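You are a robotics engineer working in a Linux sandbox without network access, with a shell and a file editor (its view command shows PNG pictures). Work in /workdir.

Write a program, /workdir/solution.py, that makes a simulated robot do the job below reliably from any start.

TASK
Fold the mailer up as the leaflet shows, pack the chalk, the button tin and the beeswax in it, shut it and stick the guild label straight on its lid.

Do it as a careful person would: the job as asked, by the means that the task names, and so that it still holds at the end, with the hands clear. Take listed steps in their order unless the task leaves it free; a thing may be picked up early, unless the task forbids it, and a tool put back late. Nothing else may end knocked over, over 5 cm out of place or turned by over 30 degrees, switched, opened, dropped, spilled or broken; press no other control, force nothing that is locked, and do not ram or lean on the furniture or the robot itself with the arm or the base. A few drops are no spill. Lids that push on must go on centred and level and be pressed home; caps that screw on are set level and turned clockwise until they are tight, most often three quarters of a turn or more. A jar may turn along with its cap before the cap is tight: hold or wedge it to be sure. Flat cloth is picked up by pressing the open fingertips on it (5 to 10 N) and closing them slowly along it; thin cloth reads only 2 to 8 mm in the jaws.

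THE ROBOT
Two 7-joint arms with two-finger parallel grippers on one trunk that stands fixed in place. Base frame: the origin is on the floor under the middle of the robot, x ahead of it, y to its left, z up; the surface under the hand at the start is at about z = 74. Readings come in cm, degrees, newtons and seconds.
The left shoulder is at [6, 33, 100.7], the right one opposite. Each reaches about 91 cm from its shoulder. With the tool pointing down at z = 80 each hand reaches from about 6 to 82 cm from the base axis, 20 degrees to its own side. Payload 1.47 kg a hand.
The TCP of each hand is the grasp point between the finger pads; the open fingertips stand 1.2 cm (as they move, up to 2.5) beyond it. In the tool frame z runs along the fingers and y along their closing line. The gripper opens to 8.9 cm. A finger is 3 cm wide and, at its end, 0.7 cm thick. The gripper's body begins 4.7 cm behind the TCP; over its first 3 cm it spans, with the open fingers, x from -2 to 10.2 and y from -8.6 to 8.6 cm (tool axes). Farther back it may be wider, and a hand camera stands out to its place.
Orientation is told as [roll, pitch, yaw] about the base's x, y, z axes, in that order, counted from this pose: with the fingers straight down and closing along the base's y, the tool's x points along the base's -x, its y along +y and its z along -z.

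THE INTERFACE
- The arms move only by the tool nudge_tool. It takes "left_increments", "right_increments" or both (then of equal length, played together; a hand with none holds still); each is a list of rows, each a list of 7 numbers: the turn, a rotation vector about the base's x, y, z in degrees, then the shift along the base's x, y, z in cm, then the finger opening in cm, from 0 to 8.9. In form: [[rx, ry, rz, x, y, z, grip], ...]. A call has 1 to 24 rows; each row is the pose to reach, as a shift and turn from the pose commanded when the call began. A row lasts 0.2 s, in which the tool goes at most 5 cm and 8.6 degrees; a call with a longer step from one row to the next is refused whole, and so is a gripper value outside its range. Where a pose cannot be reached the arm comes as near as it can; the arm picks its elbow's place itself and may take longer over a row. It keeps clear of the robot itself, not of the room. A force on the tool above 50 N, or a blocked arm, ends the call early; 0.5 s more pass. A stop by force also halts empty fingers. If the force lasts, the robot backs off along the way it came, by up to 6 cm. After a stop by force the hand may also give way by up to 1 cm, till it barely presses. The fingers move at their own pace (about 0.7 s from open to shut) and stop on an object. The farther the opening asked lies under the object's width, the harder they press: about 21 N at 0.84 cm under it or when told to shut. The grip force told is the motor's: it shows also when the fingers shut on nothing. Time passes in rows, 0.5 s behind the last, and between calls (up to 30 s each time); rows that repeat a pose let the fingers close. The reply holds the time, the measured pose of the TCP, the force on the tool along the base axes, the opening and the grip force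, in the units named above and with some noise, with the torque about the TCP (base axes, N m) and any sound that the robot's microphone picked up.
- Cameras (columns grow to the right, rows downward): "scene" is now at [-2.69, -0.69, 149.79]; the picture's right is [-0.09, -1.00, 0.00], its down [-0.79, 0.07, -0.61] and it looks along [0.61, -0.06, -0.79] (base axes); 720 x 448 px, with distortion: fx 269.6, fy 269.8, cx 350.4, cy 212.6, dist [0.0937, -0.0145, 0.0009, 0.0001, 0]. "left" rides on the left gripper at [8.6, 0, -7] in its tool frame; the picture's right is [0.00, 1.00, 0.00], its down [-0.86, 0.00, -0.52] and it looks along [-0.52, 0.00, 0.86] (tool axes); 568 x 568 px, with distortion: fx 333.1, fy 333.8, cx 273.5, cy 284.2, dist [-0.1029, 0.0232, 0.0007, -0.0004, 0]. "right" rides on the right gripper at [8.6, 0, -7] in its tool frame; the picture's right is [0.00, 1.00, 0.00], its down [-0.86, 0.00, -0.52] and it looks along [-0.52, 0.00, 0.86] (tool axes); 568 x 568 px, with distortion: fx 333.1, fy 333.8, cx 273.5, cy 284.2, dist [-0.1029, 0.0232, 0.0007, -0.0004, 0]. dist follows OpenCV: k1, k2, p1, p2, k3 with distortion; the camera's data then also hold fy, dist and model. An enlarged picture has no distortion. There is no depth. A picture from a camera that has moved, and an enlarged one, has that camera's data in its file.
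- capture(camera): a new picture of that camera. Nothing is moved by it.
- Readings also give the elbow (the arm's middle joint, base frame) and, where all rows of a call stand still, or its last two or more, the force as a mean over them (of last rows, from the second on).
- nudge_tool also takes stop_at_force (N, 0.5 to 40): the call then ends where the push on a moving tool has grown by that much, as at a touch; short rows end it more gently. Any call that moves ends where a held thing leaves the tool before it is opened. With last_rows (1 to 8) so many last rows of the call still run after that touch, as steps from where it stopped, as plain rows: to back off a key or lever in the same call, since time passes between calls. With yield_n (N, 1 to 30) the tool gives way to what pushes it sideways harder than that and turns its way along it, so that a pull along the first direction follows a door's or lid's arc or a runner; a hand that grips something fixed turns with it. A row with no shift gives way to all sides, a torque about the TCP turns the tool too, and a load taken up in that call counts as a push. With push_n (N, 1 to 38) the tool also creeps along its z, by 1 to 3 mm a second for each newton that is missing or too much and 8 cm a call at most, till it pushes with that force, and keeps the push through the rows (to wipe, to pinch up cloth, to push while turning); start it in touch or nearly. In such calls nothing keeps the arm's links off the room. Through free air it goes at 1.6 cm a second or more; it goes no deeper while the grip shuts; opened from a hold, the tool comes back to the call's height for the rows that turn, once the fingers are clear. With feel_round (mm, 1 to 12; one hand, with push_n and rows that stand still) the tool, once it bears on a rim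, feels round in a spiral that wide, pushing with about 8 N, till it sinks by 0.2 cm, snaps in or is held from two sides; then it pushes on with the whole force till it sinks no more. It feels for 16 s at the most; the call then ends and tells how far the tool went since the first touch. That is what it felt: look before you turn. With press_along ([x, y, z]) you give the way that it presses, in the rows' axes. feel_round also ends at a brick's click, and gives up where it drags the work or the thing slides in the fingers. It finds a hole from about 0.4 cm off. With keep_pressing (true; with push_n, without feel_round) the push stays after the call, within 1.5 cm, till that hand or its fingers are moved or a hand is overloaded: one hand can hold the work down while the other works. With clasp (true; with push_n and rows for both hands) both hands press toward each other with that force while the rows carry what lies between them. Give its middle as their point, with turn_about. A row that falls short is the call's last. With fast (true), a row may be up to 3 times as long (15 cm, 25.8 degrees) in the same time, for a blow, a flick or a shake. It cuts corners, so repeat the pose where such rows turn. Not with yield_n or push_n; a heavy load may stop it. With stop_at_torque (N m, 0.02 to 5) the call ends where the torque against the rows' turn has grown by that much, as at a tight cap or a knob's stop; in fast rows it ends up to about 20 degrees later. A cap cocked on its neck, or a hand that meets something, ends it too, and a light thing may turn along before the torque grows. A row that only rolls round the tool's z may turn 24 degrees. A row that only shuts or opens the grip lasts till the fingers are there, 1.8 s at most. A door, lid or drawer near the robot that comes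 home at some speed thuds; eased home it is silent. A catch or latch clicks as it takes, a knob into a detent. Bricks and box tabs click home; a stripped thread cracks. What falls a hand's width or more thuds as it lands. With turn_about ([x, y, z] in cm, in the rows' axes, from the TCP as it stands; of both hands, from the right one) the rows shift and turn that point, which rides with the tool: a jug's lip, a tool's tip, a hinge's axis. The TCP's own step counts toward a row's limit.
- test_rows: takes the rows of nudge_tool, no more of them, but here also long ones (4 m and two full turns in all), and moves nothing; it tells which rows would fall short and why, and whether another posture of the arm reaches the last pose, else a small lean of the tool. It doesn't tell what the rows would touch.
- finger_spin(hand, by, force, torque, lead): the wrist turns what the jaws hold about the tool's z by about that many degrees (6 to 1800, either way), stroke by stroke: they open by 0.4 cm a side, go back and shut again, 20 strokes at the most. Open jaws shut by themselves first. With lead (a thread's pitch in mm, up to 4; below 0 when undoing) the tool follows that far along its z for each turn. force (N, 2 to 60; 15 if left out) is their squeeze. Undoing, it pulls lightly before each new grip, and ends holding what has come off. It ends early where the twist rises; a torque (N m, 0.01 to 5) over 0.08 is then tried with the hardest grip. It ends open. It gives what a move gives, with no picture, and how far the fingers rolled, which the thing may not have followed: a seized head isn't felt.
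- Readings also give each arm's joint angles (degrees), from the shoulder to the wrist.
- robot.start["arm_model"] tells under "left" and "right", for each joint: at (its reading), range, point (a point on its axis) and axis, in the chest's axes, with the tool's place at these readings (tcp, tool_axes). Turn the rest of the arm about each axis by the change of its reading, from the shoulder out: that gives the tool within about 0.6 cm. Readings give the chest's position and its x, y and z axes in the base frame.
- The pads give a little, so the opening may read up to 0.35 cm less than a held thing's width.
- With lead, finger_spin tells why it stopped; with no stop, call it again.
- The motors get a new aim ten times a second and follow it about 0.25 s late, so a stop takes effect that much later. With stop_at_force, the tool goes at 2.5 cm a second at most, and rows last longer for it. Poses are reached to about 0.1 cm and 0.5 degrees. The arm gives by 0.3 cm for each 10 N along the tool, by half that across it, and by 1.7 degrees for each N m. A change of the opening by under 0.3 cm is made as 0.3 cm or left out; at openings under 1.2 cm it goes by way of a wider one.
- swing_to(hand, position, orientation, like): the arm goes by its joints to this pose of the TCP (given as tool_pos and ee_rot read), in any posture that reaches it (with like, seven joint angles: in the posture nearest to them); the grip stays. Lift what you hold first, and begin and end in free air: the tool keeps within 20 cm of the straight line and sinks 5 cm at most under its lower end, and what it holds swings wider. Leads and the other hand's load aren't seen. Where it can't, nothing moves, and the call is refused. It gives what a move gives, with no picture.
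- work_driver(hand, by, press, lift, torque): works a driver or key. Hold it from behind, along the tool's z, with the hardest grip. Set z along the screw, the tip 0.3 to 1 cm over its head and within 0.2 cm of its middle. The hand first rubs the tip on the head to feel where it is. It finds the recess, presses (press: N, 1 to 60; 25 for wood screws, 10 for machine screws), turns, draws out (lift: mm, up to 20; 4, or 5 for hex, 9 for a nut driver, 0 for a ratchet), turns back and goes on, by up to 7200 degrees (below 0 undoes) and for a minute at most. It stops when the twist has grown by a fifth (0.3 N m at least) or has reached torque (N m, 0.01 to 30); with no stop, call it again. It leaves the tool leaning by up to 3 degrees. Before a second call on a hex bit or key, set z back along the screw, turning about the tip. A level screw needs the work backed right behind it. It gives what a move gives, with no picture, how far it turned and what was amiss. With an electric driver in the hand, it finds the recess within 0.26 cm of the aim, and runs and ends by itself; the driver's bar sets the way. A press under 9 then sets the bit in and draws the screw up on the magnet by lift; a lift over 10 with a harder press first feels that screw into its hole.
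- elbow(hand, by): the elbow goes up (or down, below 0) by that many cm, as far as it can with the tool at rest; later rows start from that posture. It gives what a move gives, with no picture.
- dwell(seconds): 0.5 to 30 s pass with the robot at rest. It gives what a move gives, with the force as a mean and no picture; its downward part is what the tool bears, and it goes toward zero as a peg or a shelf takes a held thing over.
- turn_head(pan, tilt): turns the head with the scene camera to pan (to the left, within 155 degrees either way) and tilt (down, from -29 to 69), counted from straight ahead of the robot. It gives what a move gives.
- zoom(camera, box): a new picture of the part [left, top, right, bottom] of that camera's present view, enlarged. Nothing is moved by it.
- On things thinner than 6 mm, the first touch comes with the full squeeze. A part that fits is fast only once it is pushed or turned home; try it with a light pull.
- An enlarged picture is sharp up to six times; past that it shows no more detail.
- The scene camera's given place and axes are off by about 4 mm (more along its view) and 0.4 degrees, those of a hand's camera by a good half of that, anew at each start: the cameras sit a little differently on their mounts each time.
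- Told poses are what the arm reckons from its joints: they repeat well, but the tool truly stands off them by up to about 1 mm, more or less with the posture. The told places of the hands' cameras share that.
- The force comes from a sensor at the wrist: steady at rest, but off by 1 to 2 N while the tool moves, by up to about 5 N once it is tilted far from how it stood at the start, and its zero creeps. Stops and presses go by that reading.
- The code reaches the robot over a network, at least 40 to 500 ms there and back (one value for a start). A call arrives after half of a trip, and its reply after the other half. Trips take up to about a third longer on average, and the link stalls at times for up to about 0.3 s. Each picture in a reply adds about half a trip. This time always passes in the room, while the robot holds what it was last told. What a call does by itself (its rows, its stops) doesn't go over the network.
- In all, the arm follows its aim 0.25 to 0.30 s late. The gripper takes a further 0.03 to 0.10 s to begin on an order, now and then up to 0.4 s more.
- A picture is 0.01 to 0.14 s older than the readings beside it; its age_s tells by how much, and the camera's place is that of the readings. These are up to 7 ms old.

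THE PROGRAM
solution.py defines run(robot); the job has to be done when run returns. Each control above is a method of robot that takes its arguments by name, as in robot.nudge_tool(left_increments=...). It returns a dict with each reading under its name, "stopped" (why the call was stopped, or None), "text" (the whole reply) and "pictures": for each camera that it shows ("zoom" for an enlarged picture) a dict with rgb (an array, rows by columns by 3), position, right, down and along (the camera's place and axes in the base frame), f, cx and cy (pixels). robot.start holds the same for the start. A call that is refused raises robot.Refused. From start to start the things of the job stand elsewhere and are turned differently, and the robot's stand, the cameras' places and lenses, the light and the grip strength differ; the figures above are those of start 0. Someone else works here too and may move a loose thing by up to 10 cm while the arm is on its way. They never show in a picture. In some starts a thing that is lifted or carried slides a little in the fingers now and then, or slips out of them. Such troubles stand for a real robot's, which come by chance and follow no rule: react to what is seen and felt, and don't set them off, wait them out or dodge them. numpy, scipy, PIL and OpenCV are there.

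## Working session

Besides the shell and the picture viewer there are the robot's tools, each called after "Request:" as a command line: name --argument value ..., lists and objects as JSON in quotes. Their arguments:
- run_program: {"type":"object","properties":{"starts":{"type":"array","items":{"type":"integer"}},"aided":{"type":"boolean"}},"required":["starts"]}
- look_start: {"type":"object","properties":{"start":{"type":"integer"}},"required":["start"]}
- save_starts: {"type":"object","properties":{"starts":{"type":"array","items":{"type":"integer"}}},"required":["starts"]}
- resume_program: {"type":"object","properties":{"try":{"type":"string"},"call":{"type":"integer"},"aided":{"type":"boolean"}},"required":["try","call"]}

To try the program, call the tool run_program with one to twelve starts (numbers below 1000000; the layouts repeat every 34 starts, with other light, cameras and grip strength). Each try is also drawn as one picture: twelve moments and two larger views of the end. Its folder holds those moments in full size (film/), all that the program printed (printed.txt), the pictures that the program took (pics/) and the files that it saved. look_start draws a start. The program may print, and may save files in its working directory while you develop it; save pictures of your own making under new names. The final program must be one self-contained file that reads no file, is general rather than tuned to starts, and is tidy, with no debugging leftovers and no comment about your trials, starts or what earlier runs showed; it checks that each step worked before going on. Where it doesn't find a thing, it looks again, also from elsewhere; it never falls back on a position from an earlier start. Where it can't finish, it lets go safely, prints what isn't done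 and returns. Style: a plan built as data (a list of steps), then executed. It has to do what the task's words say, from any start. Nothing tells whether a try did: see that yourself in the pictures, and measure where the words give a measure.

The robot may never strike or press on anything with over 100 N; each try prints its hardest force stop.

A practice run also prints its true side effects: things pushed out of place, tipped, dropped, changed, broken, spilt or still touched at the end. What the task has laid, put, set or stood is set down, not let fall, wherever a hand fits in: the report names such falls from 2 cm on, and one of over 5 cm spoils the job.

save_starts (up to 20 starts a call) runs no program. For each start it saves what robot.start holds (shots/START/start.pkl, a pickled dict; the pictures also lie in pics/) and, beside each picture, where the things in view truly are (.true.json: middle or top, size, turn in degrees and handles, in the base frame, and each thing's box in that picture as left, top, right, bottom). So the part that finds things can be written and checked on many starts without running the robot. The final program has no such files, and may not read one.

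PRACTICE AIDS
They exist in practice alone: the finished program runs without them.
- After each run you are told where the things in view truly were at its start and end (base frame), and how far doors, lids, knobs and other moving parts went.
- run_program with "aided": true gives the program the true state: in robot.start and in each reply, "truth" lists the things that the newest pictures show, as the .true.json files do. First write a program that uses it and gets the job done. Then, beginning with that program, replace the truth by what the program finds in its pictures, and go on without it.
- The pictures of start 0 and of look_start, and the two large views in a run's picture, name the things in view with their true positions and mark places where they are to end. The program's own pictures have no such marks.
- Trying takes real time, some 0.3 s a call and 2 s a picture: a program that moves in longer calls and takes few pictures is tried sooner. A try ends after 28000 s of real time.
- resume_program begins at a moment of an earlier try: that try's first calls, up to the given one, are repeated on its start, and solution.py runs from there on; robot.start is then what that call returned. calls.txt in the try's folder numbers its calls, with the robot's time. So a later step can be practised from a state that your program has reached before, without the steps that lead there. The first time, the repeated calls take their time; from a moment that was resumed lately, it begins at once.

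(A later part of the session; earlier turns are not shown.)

```bash
cd /workdir; cat dev/steps.py; for f in e11 e13 e16 e17 e20; do echo "=== $f"; cat dev/$f.py; done
```

```text
def rebox(g):
    g.cap('scene'); g.B=true_box(g); print('box',g.B.c[:2],round(g.B.yaw,1),g.angles())
def pad_v(a,v,z,T,G,s):
    "inner pad edge of the finger on side s (along v) at (v,z); body leans T to that side"
    c,n=cs(T); return (a,v-s*G/2*c,z+G/2*n,0,s*T,90,G)
def pad_a(a,v,z,T,G,spin=0):
    c,n=cs(T); return (a-G/2*c,v,z+G/2*n,T,0,spin,G)
def on_front(th,G=0,r=3.2,base=0,dz=0):
    "finger tips on the front wall (folded th) with the base raised by base about the back hinge"
    c,s=cs(th); v,z=-10.3-r*c,r*s; C,S=cs(base)
    return (4+(r-3.2)*.6,5.15+v*C+z*S,.14-v*S+z*C+dz,36,th-90+base,90,G)
def pinch_front(g,Hd,th=80):
    Hd.go(on_front(th,4.5,9.5),on_front(th,4.5),step=3); Hd.go(on_front(th)); Hd.rep('pinched front'); print(g.r[Hd.h+'_width'])
def release_front(g,Hd,th=80):
    Hd.go(on_front(th)); Hd.go(on_front(th,4.5)); Hd.go(on_front(th,4.5,10))
def set_back(g,W,Hd,top=50):
    W.press(10)
    Hd.go(*[on_front(80,base=b) for b in range(5,top+1,5)]); Hd.rep('base up'); g.dwell(1.5)
    Hd.go(*[on_front(80,base=b) for b in range(top-5,24,-5)]); Hd.rep('base back')
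    W.unpress(1.5); W.go((19,8.2,12)); Hd.go(*[on_front(80,base=b) for b in range(20,-1,-5)]); hint(g,bw=25); Hd.rep('base down')
def fold_front(g,W,top=143):
    a=4
    def face(v,z,t): c,s=cs(t); return (a,v-.65*c,z-.65*s,0,-t,90,0)
    def arc(th,r,t): c,s=cs(th); return face(-5.15-r*c-.14*s,.14+r*s-.14*c,t)
    def cam(th,d,t,pre=0):
        c,s=cs(th); C,S=cs(t); r=6.1-pre; return face(-5.15-r*c-.14*s+d*S-.62*C,.14+r*s-.14*c-d*C-.62*S,t)
    W.go((a,-14.5,4,0,-28,90,0),cam(0,3.2,28,-1.2))
    W.go(cam(0,3.2,28,0),cam(0,3.1,28,.3),cam(4,2.9,28,.3),cam(10,2.7,28,.3),cam(20,2.4,28,.3),cam(30,2.1,28,.2),step=.6); hint(g,fw=30); W.rep('front 30')
    W.go(cam(40,1.8,27),cam(50,1.8,26),cam(60,1.8,25),*[arc(t,4.5,25) for t in (70,80,90,100,110)],arc(120,4.5,30),arc(130,4.5,35),arc(top,4.5,35),step=1); hint(g,fw=top); W.rep('front over')
    g.dwell(3); hint(g,fw=83); W.go(arc(120,4.7,30),arc(100,4.7,25),arc(80,4.7,25),(a,-9,5),(a,-10,14,0,0)); W.rep('front done')
def fold_back(g,W,top=155):
    a=2
    def edge(th,d=2.8): c,s=cs(th); return pad_v(a,5.15+21.55*c,21.55*s-d,0,8.9,1)
    def arc(th,r,t): c,s=cs(th); C,S=cs(t); return (a,5.15+r*c+.14*s+.65*C,.14+r*s-.14*c-.65*S,0,t,90,0)
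    W.go(pad_v(a,26.6,8,0,8.9,1),pad_v(a,26.6,3.6,0,8.9,1)); W.rep('behind')
    W.go(*[edge(t) for t in range(18,110,10)],step=3); hint(g,bw=100); W.rep('back 100')
    hint(g,bw=52); W.go(*[edge(t) for t in (95,80,65,52)],pad_v(5,21.8,15,0,8.9,1),pad_v(5,21.8,19.5,0,8.9,1),(5,22.3,18.5,0,-3,90,0),(5,22.3,18.5),(5,22.5,12.5,0,0)); W.rep('behind again')
    W.go(*[(a,5.15+21.55*cs(t)[0]+1.27,21.55*cs(t)[1]-2.8) for t in (48,55,65,75,85)],arc(95,18.7,0),arc(105,18.7,5),arc(115,18.5,10),arc(120,16,15),arc(122,4.8,20),step=3); hint(g,bw=122); W.rep('back 122'); need(g,bw=110)
    W.go(arc(132,4.6,20),arc(142,4.6,20),arc(top,4.6,20),step=1); hint(g,bw=145); W.rep('back over')
    g.dwell(3); hint(g,bw=125); W.go(arc(140,4.7,20),arc(125,4.8,20),arc(121,16,15),arc(115,18.5,10),arc(100,18.7,0),arc(80,18.7,0),(a,11,25)); hint(g,bw=82); W.rep('back done')
def on_lid(th,G=0,r=18.6,dz=0):
    c,s=cs(th); return (4.5+(r-18.6)*.6,5.15+r*c,.14+r*s+dz,40,90-th,90,G)
def pinch_lid(g,Hd,th=80):
    Hd.go(on_lid(th,7,24),on_lid(th,7),step=3); Hd.go(on_lid(th)); Hd.go(on_lid(77,dz=-.1)); hint(g,bw=77); Hd.rep('lid held'); print(g.r[Hd.h+'_width'])
def release_lid(g,Hd,th=84):
    Hd.go(on_lid(th)); Hd.go(on_lid(th,5)); Hd.go(on_lid(th,5,25)); hint(g,bw=82)
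def ear(g,W,s,top=150,wall=80):
    "s=-1 front ear, +1 back ear"
    z=2.1 if s<0 else 1.85; r=3.3; hv=5.15+z*cs(wall)[0]
    def at(e):
        c,n=cs(e); side=np.clip((90-e)/15,-1,1); lv=0 if s<0 else -np.interp(e,[30,100],[0,14+(wall-77)*1.1])
        return (9+r*c+.14*n+1.1,s*(hv-r*n+.14*c+.65*side),z,np.interp(e,[45,110],[48,46]) if s>0 else 42,lv,90,0)
    q=at(0); name=W.h[0]+('fe' if s<0 else 'be')
    W.go((17,s*2,7,*q[3:]),(18,s*9,6),(q[0],s*9,z))
    hint(g,**{name:top}); W.go(*[at(e) for e in range(0,top+1,15)]); W.rep('ear over')
    g.dwell(3); hint(g,**{name:84}); W.go(*[at(e) for e in (135,115,95,75)],(15,s*2.5,3),(17,s*2,7)); W.rep('ear done'); need(g,**{name:60})
def on_side(G=0,tilt=0,dz=0):
    "jaws astride a locked side wall, the box tilted about that wall's foot"
    c,s=cs(tilt); return (9.46-.47*c+3.3*s,-.5,.47*s+3.3*c+dz,tilt,-20,0,G)
def outer_up(g,W):
    n=W.h[0]
    def edge(th,d=2.4):
        t=np.interp(th,[15,60],[45,0]); o=np.interp(t,[0,8],[1.27,1.6]); c,s=cs(th); C,S=cs(t); f=np.interp(th,[55,88],[0,1])
        return (9.3+13*c-d*S+o*C,-1.6*(1-t/45)*(1-f)+2.3*f,max(.14+13*s-d*C-o*S,1.4)+.65*f,t,-24*f,t*2,0)
    W.go(*[edge(t) for t in (20,25,30,37,45,52,60,70,80,88)],step=2); hint(g,**{n+'ow':90,n+'wt':15,n+'iw':10}); W.rep('outer up'); need(g,**{n+'ow':60})
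V=2.3
def jaw(ai,ao,z,T=24): return ((ai+ao)/2,V,z+1.6*cs(T)[1],0,-T,0,ao-ai)
def roll_side(g,W):
    n=W.h[0]
    def roll(p,G,r=4.3): c,s=cs(p); ai=9.95-.65*cs(max(0,90-p))[0]-r*s+.14*c; return jaw(ai,ai+G,6.3+.65*max(c,0)+r*c+.14*s)
    W.go(roll(10,0),roll(30,0),roll(30,2.8),roll(30,5.6),roll(30,5.6),step=1.5)
    W.go(roll(45,5.6),roll(60,5.6),roll(75,5.6),jaw(4.6,10.2,6.6),jaw(4.5,10.1,5.6),step=1); hint(g,**{n+'wt':60,n+'iw':45}); W.rep('inner level')
    W.go(jaw(4.6,9.8,4.6),jaw(4.9,9.6,3.4),jaw(5.3,9.5,2.2),jaw(5.8,9.5,1.2),jaw(6.3,9.5,.8),step=.6); W.rep('down'); print(chain(g,n),g.r[W.h+'_width'],g.r[W.h+'_grasp_force'])
    W.go(jaw(7.2,9.5,.8),jaw(7.9,9.5,.9),*[jaw(8.62,9.37,.9)]*3,step=.5); hint(g,**{n+'wt':90,n+'iw':90}); W.rep('snug'); print(chain(g,n),g.r[W.h+'_width'],g.r[W.h+'_grasp_force'])
def seat(g,W):
    n=W.h[0]
    for z in (1.0,.6,.3,0,-.3):
        W.go(jaw(8.62,9.37,z,33),step=.25); W.rep(f'z {z}'); print(chain(g,n))
        if W.F()[2]>25: break
    W.go(jaw(8.62,9.37,1.7,33),*[jaw(7.2,10.7,1.7,33)]*2); W.rep('open'); print(chain(g,n))
def ear2(g,W,s,top=150,wall=90,lean=(70,-5,100),z=4.3):
    hv=5.15+z*cs(wall)[0]
    def at(e,back=0): c,n=cs(e); return touch((9+3.3*c+(.14+back)*n,s*(hv-3.3*n+(.14+back)*c),z),(n,s*c,0),*lean)
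    q=at(0,2); name=W.h[0]+('fe' if s<0 else 'be')
    W.go((17,s*2,7,*lean,0),(17,q[1],q[2]+.5),q)
    hint(g,**{name:top}); W.go(*[at(e) for e in range(0,top+1,15)]); W.rep('ear over')
    g.dwell(3); hint(g,**{name:84}); W.go(*[at(e) for e in (135,115,95,75)],(15,s*2.5,4)); W.rep('ear done'); need(g,**{name:60})
def on_rim(G=0,dz=0,out=0): return (8.99,-1.6-.57*out,4.6+.82*out+dz,0,-35,0,G)
def hold_rim(g,Hd):
    Hd.go(on_rim(3,6),on_rim(3)); Hd.go(on_rim()); Hd.go(on_rim(dz=-.3)); Hd.rep('rim held'); print(g.r[Hd.h+'_width'])
def free_rim(g,Hd):
    Hd.go(on_rim(),on_rim(3),on_rim(3)); Hd.go(on_rim(3,0,7))
def on_tuck(th,G=0,out=0,la=55):
    c,s=cs(th); C,S=cs(la); r=2.4+out*C
    return (4.5+out*S,5.15-r*s,16.2+r*c,la,-th,270,G)
def tuck(g,W,top=110):
    W.go(on_tuck(0,5,8)); W.tidy(); W.go(on_tuck(0,5)); W.go(on_tuck(0,.35),on_tuck(0,.35)); W.rep('forked')
    for th in (30,60,85,top):
        n=int(-W.now()[4]+.5); hint(g,tuck=th); W.go(*[on_tuck(t,.35) for t in np.linspace(n,th,6)[1:]]); W.rep(f'tuck {th}'); print(np.round(g.r[W.h+'_joint angles']))
    g.dwell(2); hint(g,tuck=58); W.go(*[on_tuck(t,.35) for t in np.linspace(top,58,8)[1:]],on_tuck(58,3),on_tuck(58,3),on_tuck(58,3,7)); W.rep('tuck done')
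def wing(g,W,G=1.5,z=11.4,la=65):
    n=W.h[0]+'lw'
    def at(e,r,back=0): c,s=cs(e); q=touch((8.2+r*c+(.14+back)*s,5.15-r*s+(.14+back)*c,z),(s,c,0),la,0,90); return (q[0],q[1],z,*q[3:])
    def jaws(a,vf,vr): return (a+1.6*cs(la)[0],(vf+vr)/2,z,la,0,90,vr-vf)
    W.go((17,5,z+3,la,0,90,0),(17,8,z+2),at(0,4.5,1.5))
    hint(g,**{n:60}); W.go(at(0,4.5),at(15,4.5),at(30,4.4),at(45,4.2),at(60,4),step=1.2); W.rep('wing 60')
    W.go(jaws(10.3,2.3,5.8),jaws(10.3,2.3,5.8),jaws(8.3,2,5.8),step=1); W.rep('wing 90')
    hint(g,**{n:135}); W.go(jaws(6.5,2.3,5.6),jaws(5,2.4,5.4),step=1); W.rep('wing 135')
    hint(g,**{n:160}); W.go(jaws(5,3.1,5.3),jaws(5,5.3-G,5.3),jaws(5,5.3-G,5.3)); W.rep('wing over'); g.dwell(2); W.rep('')
    hint(g,**{n:88}); W.go(jaws(5,2.4,5.7),jaws(5,2.4,5.7),jaws(8,2,5.8),jaws(14,2,5.8),step=1.5); W.rep('wing done')
def vee(ph,th,d1,d2,a=3):
    c,s=cs(ph); e=A(-c,s); nl=A(s,c); C=A(5.15,6.24)+9.96*e; c,s=cs(th); t=e*c-nl*s; nt=nl*c+e*s
    P1=C-d1*e+.14*nl; P2=C+d2*t+.14*nt; m=(P1+P2)/2; d=P1-P2
    return (a,m[0],m[1],0,-np.degrees(np.arctan2(d[1],d[0])),90,np.linalg.norm(d))
def on_top(ph,d1=3,G=5,a=3,dz=0):
    c,s=cs(ph); r=9.96-d1
    return (a,5.15-r*c+.14*s-G/2,6.24+r*s+.14*c+dz,0,0,90,G)
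def shut(g,W):
    W.go((3,3.6,23,0,0,90,4.6)); W.tidy(); W.go((3,3.9,19.5,0,0,90,4)); hint(g,tuck=90); W.go((3,3.5,16.3,0,0,90,4.4),step=1); W.rep('tuck 90')
    hint(g,tuck=112); W.go(vee(90,112,1.7,4.3),step=1); W.rep('tuck 112')
    def v(ph): return vee(ph,*[np.interp(ph,[27,60,90],y) for y in ([120,116,112],[3.3,3.2,1.7],[3,3.8,4.3])])
    for ph in ((82,75,67),(60,52,45),(38,32,26)):
        hint(g,lid=90-ph[-1]); W.go(*map(v,ph),step=1); W.rep(f'lid {ph[-1]}')
    look(g,'in',g.B(0,0,4),16)
    W.go(on_top(25,3.3),step=1); W.rep('top'); W.go(on_top(15),on_top(8),step=.7); W.rep('8'); W.go(on_top(3),on_top(0),step=.4); W.rep('0')
    W.go(on_top(0,dz=-.3),step=.2); W.rep('pressed'); g.dwell(2); W.go(on_top(0,dz=2),on_top(0,dz=9),step=1); W.rep('let go')
def edge(F,v,z,pitch,G,side=1,u=0):
    R=F.R@frame(A(0,cs(pitch)[0],-cs(pitch)[1]),(side,0,0)); return F(u,v,z)-R[:,2]*tip_len(G),R,G
=== e11
def run(robot):
    g,L,R=setup(robot); k=variant(2)
    if not dry(g):
        g.B=Box((52.87,1.6),-90.4)
        w=[(18,7.5,14,0,0,0,0)]; together(g,{L:w,R:w}); L.tidy(); R.tidy(); w=[(18,7.5,.5),(18,7.5,0)]; together(g,{L:w,R:w})
        w=[(18,-.3,0),(18,.2,0),(18,.2,12)]; together(g,{L:w,R:w},step=1.2); rebox(g)
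    together(g,{R:[(7,2,8,0,35,0,4),(-3,1.4,1)],L:[(12,-13,10,0,-7,90,0),(8,-13,8)]})
    R.press(26); fold_front(g,L,(143,158)[k]); L.go((22,-8,14)); rebox(g); R.unpress()
    together(g,{R:[(4,2,12,10,10,30),(10,-4,13,30,-10,90,4.5)],L:[(20,2,14,20,0,90,0),(14,8.2,10,35,0)]}); R.tidy(); L.tidy()
    pinch_front(g,R); L.go((5,8.2,1.6,40)); set_back(g,L,R); release_front(g,R); rebox(g)
    together(g,{R:[(14.8,-1.5,10,45,0,90,4),(14.8,-1.5,1.8)],L:[(18,18,16,0,0,90,8.9),(8,24,14)]})
    R.press(22); fold_back(g,L,(152,160)[k]); L.go((18,11,25)); rebox(g); look(g,'a',g.B(0,0,4),22); L.tidy(); R.unpress()
    together(g,{R:[(14,-3,12,30,-10,90,4.5)],L:[(22,0,18,30,0,90,0)]}); R.tidy(); pinch_front(g,R); R.go(on_front(90,dz=-.1)); hint(g,fw=90); rebox(g)
    ear(g,L,-1); ear(g,L,1); rebox(g); look(g,'b',g.B(0,0,4),22)
    L.go((24,0,10,45,0,90,0)); L.tidy(); fold_side(g,L,R); L.go((20,0,14)); rebox(g); look(g,'c',g.B(0,0,4),22)
=== e13
def side(g,W,Hd):
    W.go((22,0,14,30,0,90,0)); W.tidy(); rebox(g); ear(g,W,-1); ear(g,W,1)
    W.go((24,0,10,45,0,90,0)); fold_side(g,W,Hd); W.go((18,-2,14)); rebox(g); look(g,W.h+'c',g.B(0,0,4),20)
def run(robot):
    g,L,R=setup(robot)
    if dry(g): hint(g,fw=80,bw=80); together(g,{R:[(14.8,-1.5,10,45,0,90,4),(14.8,-1.5,1.8)],L:[(2,11,25,0,0,90,0)]}); L.tidy(); R.tidy()
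    pinch_lid(g,L); R.unpress(); side(g,R,L)
    release_lid(g,L); together(g,{L:[(22,5,24,30,0,90,0)],R:[(20,0,22,20,0,60,4),(14,8,26,35,10,90,7)]}); R.tidy(); rebox(g)
    pinch_lid(g,R,84); side(g,L,R); release_lid(g,R); R.go((20,8,26)); rebox(g); look(g,'d',g.B(0,0,4),20)
=== e16
def run(robot):
    g,L,R=setup(robot)
    if dry(g): hint(g,fw=90,bw=90,row=90,rwt=90,riw=90,rfe=90,rbe=90); together(g,{L:[(12,-9,14,0,0,0,0)],R:[(16,-4,14,0,-35,0,3.5)]})
    together(g,{L:[(22,0,14,30,0,90,0)],R:[(9,-2,12,0,-20,0,3.5)]}); L.tidy(); R.tidy()
    R.go(on_side(3.5)); R.go(on_side()); R.go(on_side(dz=-.4)); R.rep('held'); rebox(g)
    ear2(g,L,-1); ear2(g,L,1); L.go((19,1,7,45,0,90)); rebox(g)
    together(g,{R:[on_side(tilt=4),on_side(tilt=9)],L:[(26,0,7,45,0,90,0),(25,0,4)]}); L.go((25,0,1.4),(21.5,0,1.4)); L.rep('under')
    R.go(on_side(tilt=4),on_side(),on_side(dz=-.3),turn=3); hint(g,low=12,lwt=4,liw=4); L.rep('on finger')
    outer_up(g,L); roll_side(g,L); seat(g,L); R.go(on_side(),on_side(3.5),on_side(3.5))
    together(g,{L:[(9,-2,9),(16,-4,14)],R:[(9,-2,9),(16,-4,14)]}); rebox(g); look(g,'c',g.B(0,0,4),16)
=== e17
def run(robot):
    g,L,R=setup(robot)
    if dry(g): hint(g,fw=90,bw=90,row=90,rwt=90,riw=90,rfe=90,rbe=90,low=90,lwt=90,liw=90,lfe=90,lbe=90); together(g,{L:[(16,-4,14,0,-33,0,3.5)],R:[(16,-4,14,0,-20,0,3.5)]})
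    together(g,{L:[(22,0,24,0,0,90,5)],R:[on_rim(3,0,7)]}); R.tidy(); L.tidy(); L.go((22,3,26,0,0,270)); hold_rim(g,R); rebox(g)
    tuck(g,L); L.go((24,0,24,30,0,270,0),(24,0,24,30,0,90,0),(18,2,20,60,0,90,0)); L.tidy(); rebox(g); wing(g,L)
    L.go((18,-3,15,20,-20,30,3),on_rim(3,0,7)); L.tidy(); hold_rim(g,L); free_rim(g,R); R.go((18,-3,15,20,-20,30,3),(19,3,15,65,0,90,0)); R.tidy(); rebox(g); wing(g,R)
    look(g,'w',g.B(0,0,6),20); free_rim(g,L); together(g,{L:[(20,-8,14)],R:[(16,3,24,20,0,90,4.6)]}); rebox(g); shut(g,R)
    R.go((18,0,20)); rebox(g); look(g,'shut',g.B(0,0,4),16); g.dwell(20); rebox(g)
=== e20
def run(robot):
    g,L,R=setup(robot); c=A(55.4,-39.6,81.6); F=Box(c,-74); g.B=Box((46.1,1.6),-89.4); g.carry=True
    def lab(tag): t=g.truth.get('guild label',{}); f=g.truth.get('label feeder',{}); print(tag,(F.R.T@g.force('right')).round(1),(F.R.T@g.r['right_wrist_torque']).round(2),g.r['right_width'],t.get('centre'),t.get('foot_top_z'),t.get('tilt'),f.get('centre'),f.get('tilt'))
    def at(p,r=-.28,G=0,v=0,z=0): return edge(F,v-1-r*cs(p)[0],z+7.58+r*cs(p)[1],p,G)
    def off(): return np.linalg.norm(g.force('right'))<4 and g.r['right_width']>.01
    g.move(right=[at(30,1.2,3,z=-.4),at(4,.6,3),at(4,G=1)]); lab('level')
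    g.move(right=[at(4,G=0,z=.03)]*3); lab('shut'); peek(g,'left',c,'a',5)
    for v,z in ((-.2,.2),(-.4,.5),(-.5,.9)):
        g.move(right=[at(4,v=v,z=z)],step=.3); lab(f'pull {v}')
    peek(g,'left',c,'b',5)
    if off(): return
    p,Q,_=at(4,v=-.4,z=.1); tip=p+Q[:,2]*2.45
    for ax in ((0,1,0),(0,0,1)):
        for a in (5,10,16,0):
            T=rv(F.d(*ax),a)@Q; g.go('right',tcp(tip,T),T,turn=2); lab(f'{ax} {a}')
    g.move(right=[at(4,v=-.8,z=.9)],step=.3); lab('pull')
```

```bash
cd /workdir; cat dev/mk dev/pr dev/sheet dev/dry; cat dev/util.py dev/layouts.py; cat dev/geo.py; cat runs/054*/printed.txt; ls runs | tail -20
```

```text
#!/bin/bash
cd /workdir; cat dev/lib.py "$@" > solution.py; python3 -m py_compile solution.py && echo ok
#!/bin/bash
cd /workdir; d=$(ls -d runs/${1}* | tail -1); grep -v '^ *$' $d/printed.txt | cut -c1-${2:-260}
#!/usr/bin/env python3
import sys,glob,os; sys.path.insert(0,'/workdir/dev')
from util import *
a=sys.argv[1:]
d=sorted(glob.glob('/workdir/runs/*'))[-1]
if os.path.isdir('/workdir/runs/'+a[0]): d='/workdir/runs/'+a.pop(0)
elif a[0].isdigit() and len(a[0])==3: d=glob.glob('/workdir/runs/'+a.pop(0)+'_*')[0]
cols,w=int(a[0]),int(a[1]); names=[]
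for p in a[2:]: names+=sorted(glob.glob(d+'/'+p+'.png'))
sheet(names,'/tmp/s.png',cols,w); print(d,len(names))
#!/usr/bin/env python3
"dry [x y yaw] : kinematic dry run of solution.py; prints clearances per call"
import sys,pickle,os; sys.path.insert(0,'/workdir/dev'); sys.path.insert(0,'/workdir')
from geo import *
import geo
st=pickle.load(open('/workdir/shots/2/start.pkl','rb'))
class Fake:
    class Refused(Exception): pass
    dry=True
    def __init__(s,c,yaw):
        s.B=Box(c,yaw); s.k={h:Kin(ARM_MODEL[h],A(0,0,100.71)) for h in H}; s.q={h:np.radians(st[h+'_joint angles']) for h in H}
        s.p={h:[A(*st[h+'_tool_pos']),rpy(st[h+'_ee_rot']),8.87] for h in H}; s.t=0; s.n=0; s.ang={}; s.start=s.reply(); s.start['arm_model']=ARM_MODEL; s.tag=''
    def reply(s,**k):
        r=dict(clock=round(s.t,1),stopped=None,text='',pictures={c:st['pictures']['scene' if c=='zoom' else c] for c in ('scene','left','right','zoom')}); r['chest position']=[0,0,100.71]
        for h in H: r.update({h+'_tool_pos':list(s.p[h][0]),h+'_ee_rot':list(to_rpy(s.p[h][1])),h+'_width':s.p[h][2],h+'_ft_force':[0,0,0],h+'_grasp_force':0,h+'_wrist_torque':[0,0,0],h+'_joint angles':list(np.degrees(s.q[h]).round())})
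        r['truth']=[dict(name='mailer',centre=list(s.B.c),yaw=s.B.yaw,tilt=0)]; return r
    def check(s,w,hs):
        bs={h:world(*s.p[h]) for h in H}; cl={h:cloud(bs[h]) for h in H}
        def low(k,v): w[k]=min(w.get(k,v),v)
        low('hh',min(dist(bs['left'],*cl['right']),dist(bs['right'],*cl['left'])))
        X,N=panels(s.B,s.ang)
        for h in hs:
            m=~np.isin(cl[h][1],('pad','back')); i=cl[h][0][m,2].argmin(); low(h[0]+'table',(round(float(cl[h][0][m][i,2]-74),1),str(cl[h][1][m][i])))
            low(h[0]+'card',dist(bs[h],X,N,('pad','back')))
    def nudge_tool(s,**k):
        hs=[h for h in H if h+'_increments' in k]; p0={h:list(s.p[h]) for h in hs}; w={}; n=len(k[hs[0]+'_increments']); assert n<=24
        for i in range(n):
            for h in hs:
                r=k[h+'_increments'][i]; p=p0[h][0]+r[3:6]; R=Rot.from_rotvec(r[:3],degrees=True).as_matrix()@p0[h][1]
                assert np.linalg.norm(p-s.p[h][0])<=5.001
                s.p[h]=[p,R,r[6]]; q,e=s.k[h].track(p,R,s.q[h]); mg=np.degrees(np.minimum(q-s.k[h].lim[:,0],s.k[h].lim[:,1]-q)); j=np.degrees(np.abs(q-s.q[h]).max()); s.q[h]=q
                if e>6e-3: w[h[0]+'REACH']=(round(float(e*30),1),)
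                if mg.min()<4: w[h[0]+'JOINT']=(int(mg.argmin()+1),round(mg.min()))
                if j>40: w[h[0]+'JUMP']=(round(j),)
            if i%2==0 or i==n-1: s.check(w,hs)
        s.t+=n*.2+.7; s.n+=1
        w={a:b for a,b in w.items() if a.upper()[1:]==a[1:] or b[0]<(2 if a=='hh' else 1)}
        if w: print(f'    #{s.n} t={s.t:.0f}',*[f'{a}{b}' for a,b in w.items()])
        return s.reply()
    def swing_to(s,hand,position,orientation,like=None):
        s.p[hand][:2]=[A(*position),rpy(orientation)]; s.q[hand]=s.k[hand].ik(*s.p[hand][:2],np.radians(like) if like else s.q[hand])[0]; s.t+=4; s.n+=1; return s.reply()
    def dwell(s,seconds): s.t+=seconds+.5; s.n+=1; return s.reply()
    def capture(s,**k): s.t+=.5; s.n+=1; return s.reply()
    zoom=turn_head=capture
    def draw(s): draw(s.B,s.ang,[s.p[h] for h in H])
a=[float(x) for x in sys.argv[1:]] or [48.5,1.6,-90]
os.makedirs('/tmp/dry',exist_ok=True); os.chdir('/tmp/dry')
import solution
f=Fake(a[:2],a[2]); solution.Arm.rep=lambda s,tag='':print(tag) if tag!='' else None; solution.run(f); print('time',round(f.t),'calls',f.n)
import sys; sys.path.insert(0,'/workdir/dev')
from lib import *
def load(n):
    p=json.load(open(n+'.json')); p={k:(np.array(v) if isinstance(v,list) else v) for k,v in p.items()}; p['rgb']=cv2.imread(n+'.png')[:,:,::-1]; return p
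def ortho(p,c,yaw,ur,vr,z,res=20):
    u=np.arange(ur[0],ur[1],1/res); v=np.arange(vr[1],vr[0],-1/res); U,V=np.meshgrid(u,v)
    X=np.stack([U,V,0*U],-1).reshape(-1,3)@rz(yaw).T+[c[0],c[1],z]
    q=project(p,X).reshape(*U.shape,2).astype(np.float32)
    return cv2.remap(np.ascontiguousarray(p['rgb'][:,:,::-1]),q[...,0],q[...,1],cv2.INTER_CUBIC)
def grid(im,ur,vr,res,stp=1):
    for u in range(int(ur[0]),int(ur[1])+1,stp):
        x=int((u-ur[0])*res); cv2.putText(im,str(u),(x-6,10),0,.35,(255,255,255))
        for v in range(int(vr[0]),int(vr[1])+1,stp):
            y=int((vr[1]-v)*res); cv2.circle(im,(x,y),1,(255,0,0) if u%5 or v%5 else (0,255,0),-1)
    for v in range(int(vr[0]),int(vr[1])+1,stp): cv2.putText(im,str(v),(0,int((vr[1]-v)*res)+4),0,.35,(255,255,255))
    return im
def sheet(names,out,cols=3,w=480):
    ims=[]
    for n in names:
        im=cv2.imread(n); im=cv2.resize(im,(w,int(w*im.shape[0]/im.shape[1])),interpolation=cv2.INTER_AREA)
        cv2.putText(im,n.split('/')[-1][:-4],(4,16),0,.55,(0,255,255),2); ims.append(im)
    rows=[]
    for i in range(0,len(ims),cols):
        r=ims[i:i+cols]; h=max(x.shape[0] for x in r)
        r=[np.pad(x,((0,h-x.shape[0]),(0,0),(0,0))) for x in r]; r=np.hstack(r); rows.append(np.pad(r,((0,0),(0,cols*w-r.shape[1]),(0,0))))
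    cv2.imwrite(out,np.vstack(rows))
import json,glob
def layout(i):
    out={}
    for f in sorted(glob.glob(f'/workdir/shots/{i}/pics/*.true.json')):
        d=json.load(open(f))
        for t in (d if isinstance(d,list) else d.get('things',d)): out.setdefault(t['name'],t)
    return out
import sys; sys.path.insert(0,'/workdir/dev')
from lib import *
def hand_boxes(g):
    "(name, centre, half, R) in the tool frame"
    t=tip_len(g); I=np.eye(3); out=[]
    for s in (-1,1):
        out+=[('pad',A(0,s*(g/2+.325),t-2),A(1.6,.325,2),I),('back',A(0,s*(g/2+.96),t-3),A(.8,.31,2.15),I)]
        a=A(0,s*(g/2+1.3),t-4.7); b=A(0,s*2.0,-7.7)
        def link(a,b,w,hx): 
            z=unit(b-a); return ('link',(a+b)/2,A(hx,w,np.linalg.norm(b-a)/2+w*.6),np.column_stack([[1,0,0],np.cross(z,[1,0,0]),z]))
        c=A(0,s*(g/2+4.3),t-6.3)
        out+=[link(a,b,.55,1.6),link(a,c,.7,.9),link(c,A(0,s*3.5,-9.2),.7,.9)]
    out+=[('palm',A(0,0,-7.2),A(2.6,4.6,2.5),I),('body',A(0,0,-12),A(3.6,3.9,3),I),('cam',A(9.6,0,-8.7),A(2.1,2.1,1.4),ry(-31)),
          ('stalk',A(6.3,0,-11.5),A(3.6,1.5,.6),ry(-25)),('bbox',A(-4.7,0,-11.5),A(1.3,2,2.5),I),('wrist',A(0,0,-22),A(3.9,3.9,7),I)]
    return out
CUBE=np.array([[x,y,z] for x in np.linspace(-1,1,5) for y in np.linspace(-1,1,5) for z in np.linspace(-1,1,5) if max(abs(x),abs(y),abs(z))==1])
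def world(p,R,g): return [(n,p+R@c,h,R@Q) for n,c,h,Q in hand_boxes(g)]
def cloud(bs): return np.vstack([(CUBE*h)@Q.T+c for n,c,h,Q in bs]),np.repeat([b[0] for b in bs],len(CUBE))
def dist(bs,X,names=None,skip=()):
    best=(99,'','')
    for n,c,h,Q in bs:
        if n in skip: continue
        d=np.abs((X-c)@Q)-h; d=np.linalg.norm(np.maximum(d,0),axis=1)+np.minimum(d.max(1),0); i=d.argmin()
        if d[i]<best[0]: best=(round(float(d[i]),1),n,str(names[i]) if names is not None else '')
    return best
def poly_pts(P,d=.35):
    P=np.array(P,float); lo,hi=P.min(0),P.max(0); G=np.array([[x,y] for x in np.arange(lo[0],hi[0],.7) for y in np.arange(lo[1],hi[1],.7)])
    G=G[[cv2.pointPolygonTest(P.astype(np.float32),tuple(map(float,q)),False)>=0 for q in G]]
    E=[a+(b-a)*t for a,b in zip(P,np.roll(P,-1,0)) for t in np.arange(0,1,d/max(np.linalg.norm(b-a),d))]
    return np.vstack([G,E])
PAN={'fw':(None,(0,-5.15),(-1,0),[(-9,-5.15),(9,-5.15),(9,-11.25),(-9,-11.25)]),'bw':(None,(0,5.15),(1,0),[(-9.1,5.15),(9.1,5.15),(9.1,11.3),(-9.1,11.3)]),
 'lid':('bw',(0,11.3),(1,0),[(-8.3,11.3),(8.3,11.3),(8.3,21.3),(-8.3,21.3)]),'tuck':('lid',(0,21.3),(1,0),[(-7.8,21.3),(7.8,21.3),(7.8,25.3),(6.3,26.8),(-6.3,26.8),(-7.8,25.3)])}
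for n,s in (('l',-1),('r',1)):
    m=lambda P:[(s*u,v) for u,v in P]; ax=(0,-s)
    PAN[n+'fe']=('fw',(s*8.9,0),ax,m([(8.9,-5.5),(13.5,-5.5),(13.9,-5.9),(13.9,-9.55),(11.4,-11),(8.9,-11.1)]))
    PAN[n+'be']=('bw',(s*9.1,0),ax,m([(9.1,5.5),(13.5,5.5),(13.9,5.9),(13.9,9.55),(11.4,11),(9.1,11.1)]))
    PAN[n+'ow']=(None,(s*9.3,0),ax,m([(9.3,-5.3),(15.45,-5.3),(15.45,5.3),(9.3,5.3)]))
    PAN[n+'wt']=(n+'ow',(s*15.45,0),ax,m([(15.45,-5.1),(16.1,-5.1),(16.1,5.1),(15.45,5.1)]))
    PAN[n+'iw']=(n+'wt',(s*16.1,0),ax,m([(16.1,-5),(22.1,-4.65),(22.1,-.95),(22.4,-.95),(22.4,.95),(22.1,.95),(22.1,4.65),(16.1,5)]))
    PAN[n+'lw']=('lid',(s*8.3,0),ax,m([(8.3,11.5),(10.5,12),(12.3,13.4),(13.5,15.8),(13.5,18.9),(8.4,20.5)]))
PTS={k:poly_pts(v[3]) for k,v in PAN.items()}
def fold(k,X,ang):
    while k:
        par,o,ax,_=PAN[k]; o=A(*o,.14); X=(X-o)@rv([*ax,0],ang.get(k,0)).T+o; k=par
    return X
def panels(B,ang):
    X=[fold(k,np.c_[P,np.full(len(P),.14)],ang) for k,P in PTS.items()]
    return np.vstack(X)@B.R.T+B.c,np.repeat(list(PTS),[len(x) for x in X])
def draw(B,ang,hands,name='/tmp/s.png',sc=9):
    X,_=panels(B,ang); sets=[(X,(200,150,255))]+[(cloud(world(*h))[0],c) for h,c in zip(hands,((255,200,0),(0,255,0)))]
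    ims=[]
    for i,j,o in ((0,1,25),(0,2,4),(1,2,4)):
        im=np.zeros((50*sc,54*sc,3),np.uint8)
        for P,c in sets:
            Q=(P-B.c)@B.R
            for x,y in zip((Q[:,i]+27)*sc,(50-o-Q[:,j])*sc): cv2.circle(im,(int(x),int(y)),1,c,-1)
        ims.append(im)
    cv2.imwrite(name,np.hstack(ims))
level [-0.7  1.9  0. ] [ 0.04 -0.12 -0.1 ] 0.96 [55.4, -39.6, 81.6] [81.5, 81.6] 0 [60.5, -38.1, 77.7] 0
shut [1.3 0.2 0.5] [ 0.03 -0.06  0.1 ] 0.04 [55.4, -39.6, 81.6] [81.5, 81.7] 0 [60.5, -38.1, 77.7] 0
pull -0.2 [ 2.3  4.2 -5.1] [-0.04 -0.11  0.15] 0.04 [55.4, -39.6, 81.6] [81.5, 81.7] 0 [60.5, -38.1, 77.7] 0
pull -0.4 [  1.2   9.4 -11.3] [-0.2  -0.36 -0.11] 0.04 [55.3, -39.5, 81.7] [81.5, 81.8] 0 [60.4, -38.1, 77.7] 0
pull -0.5 [  0.7   8.5 -13.9] [-0.29 -0.46 -0.13] 0.04 [55.1, -39.5, 81.9] [81.7, 82.1] 1 [60.1, -38.2, 77.9] 1
(0, 1, 0) 5 [-2.9 -2.9 -4.5] [-0.12 -0.89 -0.19] 0.24 [54.9, -39.6, 81.7] [81.5, 81.9] 0 [60.0, -38.2, 77.7] 0
(0, 1, 0) 10 [-2.8 -3.5 -4.8] [-0.1  -0.96 -0.15] 0.44 [55.0, -39.7, 81.8] [81.3, 82.4] 1 [60.0, -38.2, 77.8] 1
(0, 1, 0) 16 [-2.1 -2.1 -5.4] [-0.11 -1.02 -0.07] 0.76 [55.3, -39.6, 82.4] [81.1, 83.8] 0 [60.0, -38.2, 77.8] 0
(0, 1, 0) 0 [-0.6  1.7  0.4] [ 0.02 -0.12 -0.11] 0.08 [55.5, -39.7, 82.3] [81.2, 83.4] 3 [60.0, -38.2, 77.7] 0
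(0, 0, 1) 5 [-0.9  1.8  0.2] [ 0.01 -0.13 -0.1 ] 0.08 [55.6, -39.6, 82.4] [81.3, 83.6] 4 [60.0, -38.2, 77.7] 0
(0, 0, 1) 10 [-1.6 -1.4  0.9] [-0.04 -0.11 -0.05] 0.08 [55.5, -39.6, 82.4] [81.2, 83.6] 2 [60.0, -38.2, 77.7] 0
(0, 0, 1) 16 [-1.1 -7.3  0.7] [-0.11 -0.12 -0.07] 0.08 [55.6, -39.6, 82.4] [81.2, 83.6] 1 [60.1, -38.2, 77.7] 0
(0, 0, 1) 0 [-0.5  1.5  1.1] [ 0.08 -0.09 -0.1 ] 0.04 [55.7, -39.7, 82.2] [80.6, 83.8] 5 [60.1, -38.2, 77.7] 0
pull [-0.8  2.  -0.1] [ 0.05 -0.12 -0.12] 0.04 [55.3, -39.8, 82.9] [81.4, 84.5] 5 [60.1, -38.2, 77.7] 0
035_start36
036_start36
037_start36
038_start36
039_start36
040_start36
041_start36
042_start36
043_start36
044_start36
045_start36
046_start36
047_start36
048_start36
049_start36
050_start36
051_start36
052_start36
053_start36
054_start36
```

View /workdir/start0/pics/000_scene.png

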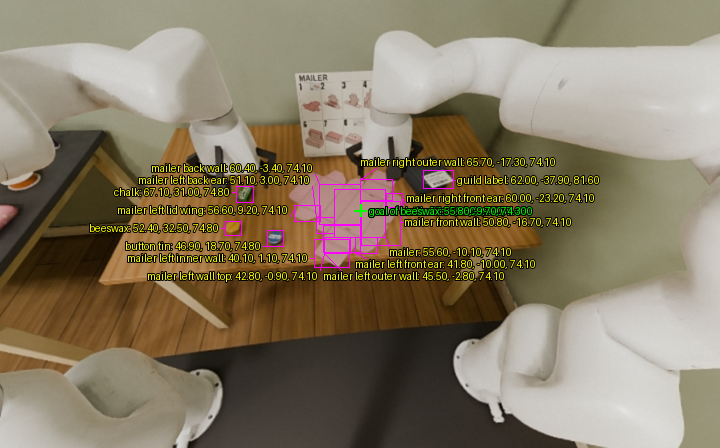

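```bash
cd /workdir; ls runs/054_start36 runs/054_start36/film runs/054_start36/pics | head -60; tail -30 runs/054_start36/calls.txt | cut -c1-150; cat runs/054_start36/*.txt | grep -i label | head -20
```

```text
runs/054_start36:
a.json
a.png
b.json
b.png
calls.txt
film
film.png
joints.txt
pics
printed.txt
solution.py

runs/054_start36/film:
00_364s.png
01_364s.png
02_367s.png
03_367s.png
04_367s.png
05_367s.png
06_387s.png
07_387s.png
08_387s.png
09_387s.png
10_388s.png
11_388s.png

runs/054_start36/pics:
247_scene.json
247_scene.png
250_left.json
250_left.png
251_zoom.json
251_zoom.png
255_left.json
255_left.png
256_zoom.json
256_zoom.png
183 348.1 s nudge_tool
184 349.7 s nudge_tool
185 349.8 s capture
186 350.0 s zoom
187 350.2 s capture
188 351.6 s nudge_tool
189 356.3 s swing_to
190 357.8 s nudge_tool
191 359.0 s nudge_tool
192 364.3 s swing_to
193 366.7 s nudge_tool
194 366.8 s capture
195 369.3 s nudge_tool
196 370.8 s nudge_tool
197 370.9 s capture
198 371.1 s zoom
199 372.0 s nudge_tool
200 373.1 s nudge_tool
201 374.1 s nudge_tool
202 374.2 s capture
203 374.4 s zoom
204 375.8 s nudge_tool
205 377.1 s nudge_tool
206 378.3 s nudge_tool
207 380.6 s nudge_tool
208 381.8 s nudge_tool
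209 383.1 s nudge_tool
210 384.3 s nudge_tool
211 386.6 s nudge_tool
212 387.8 s nudge_tool
```

View /workdir/runs/054_start36/film.png

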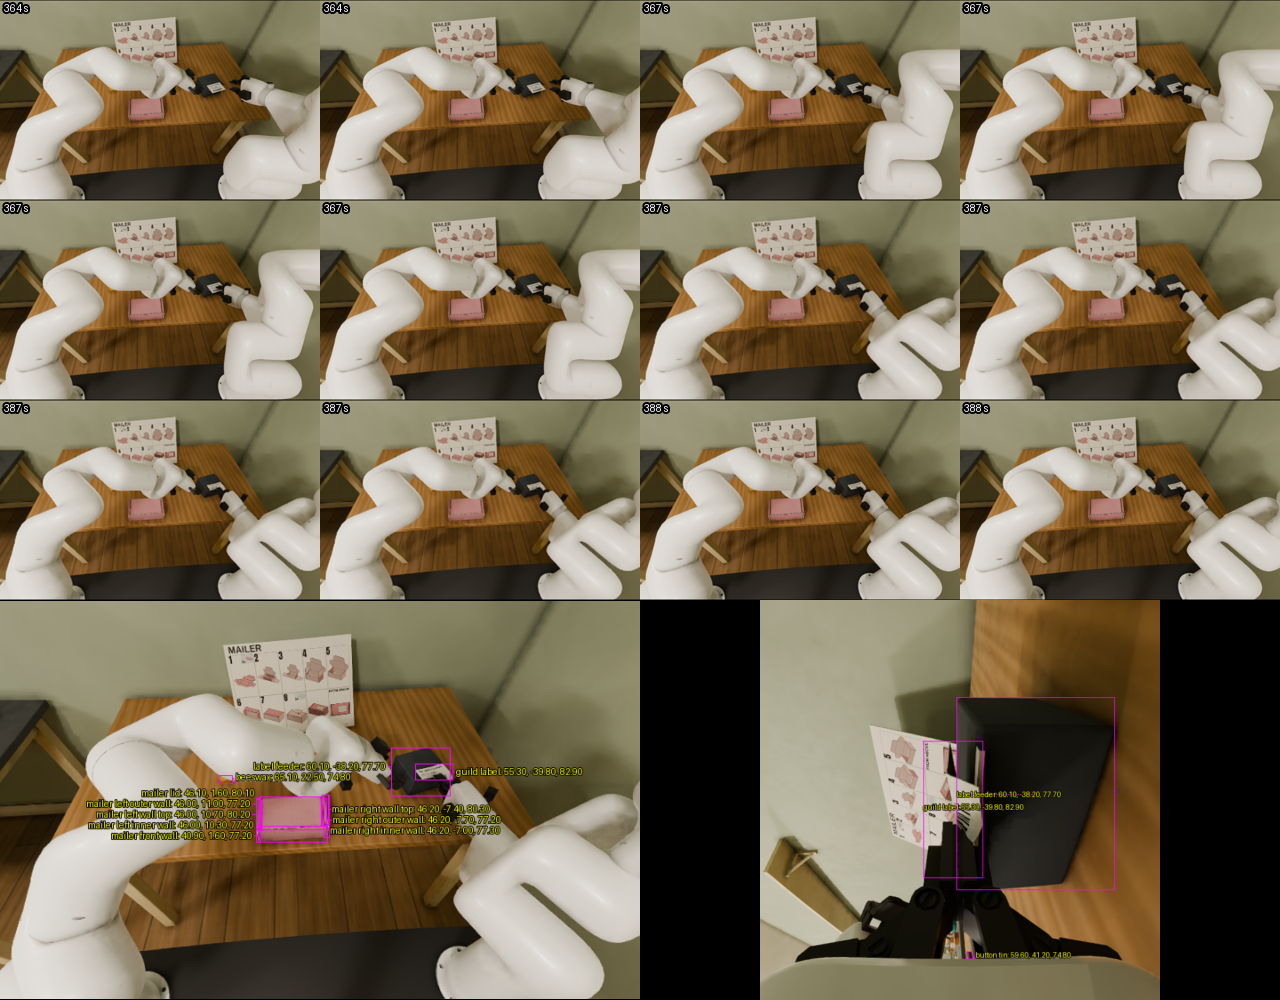

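```bash
cd /workdir; dev/sheet 054 2 640 a b
```

```text
/workdir/runs/054_start36 2
```

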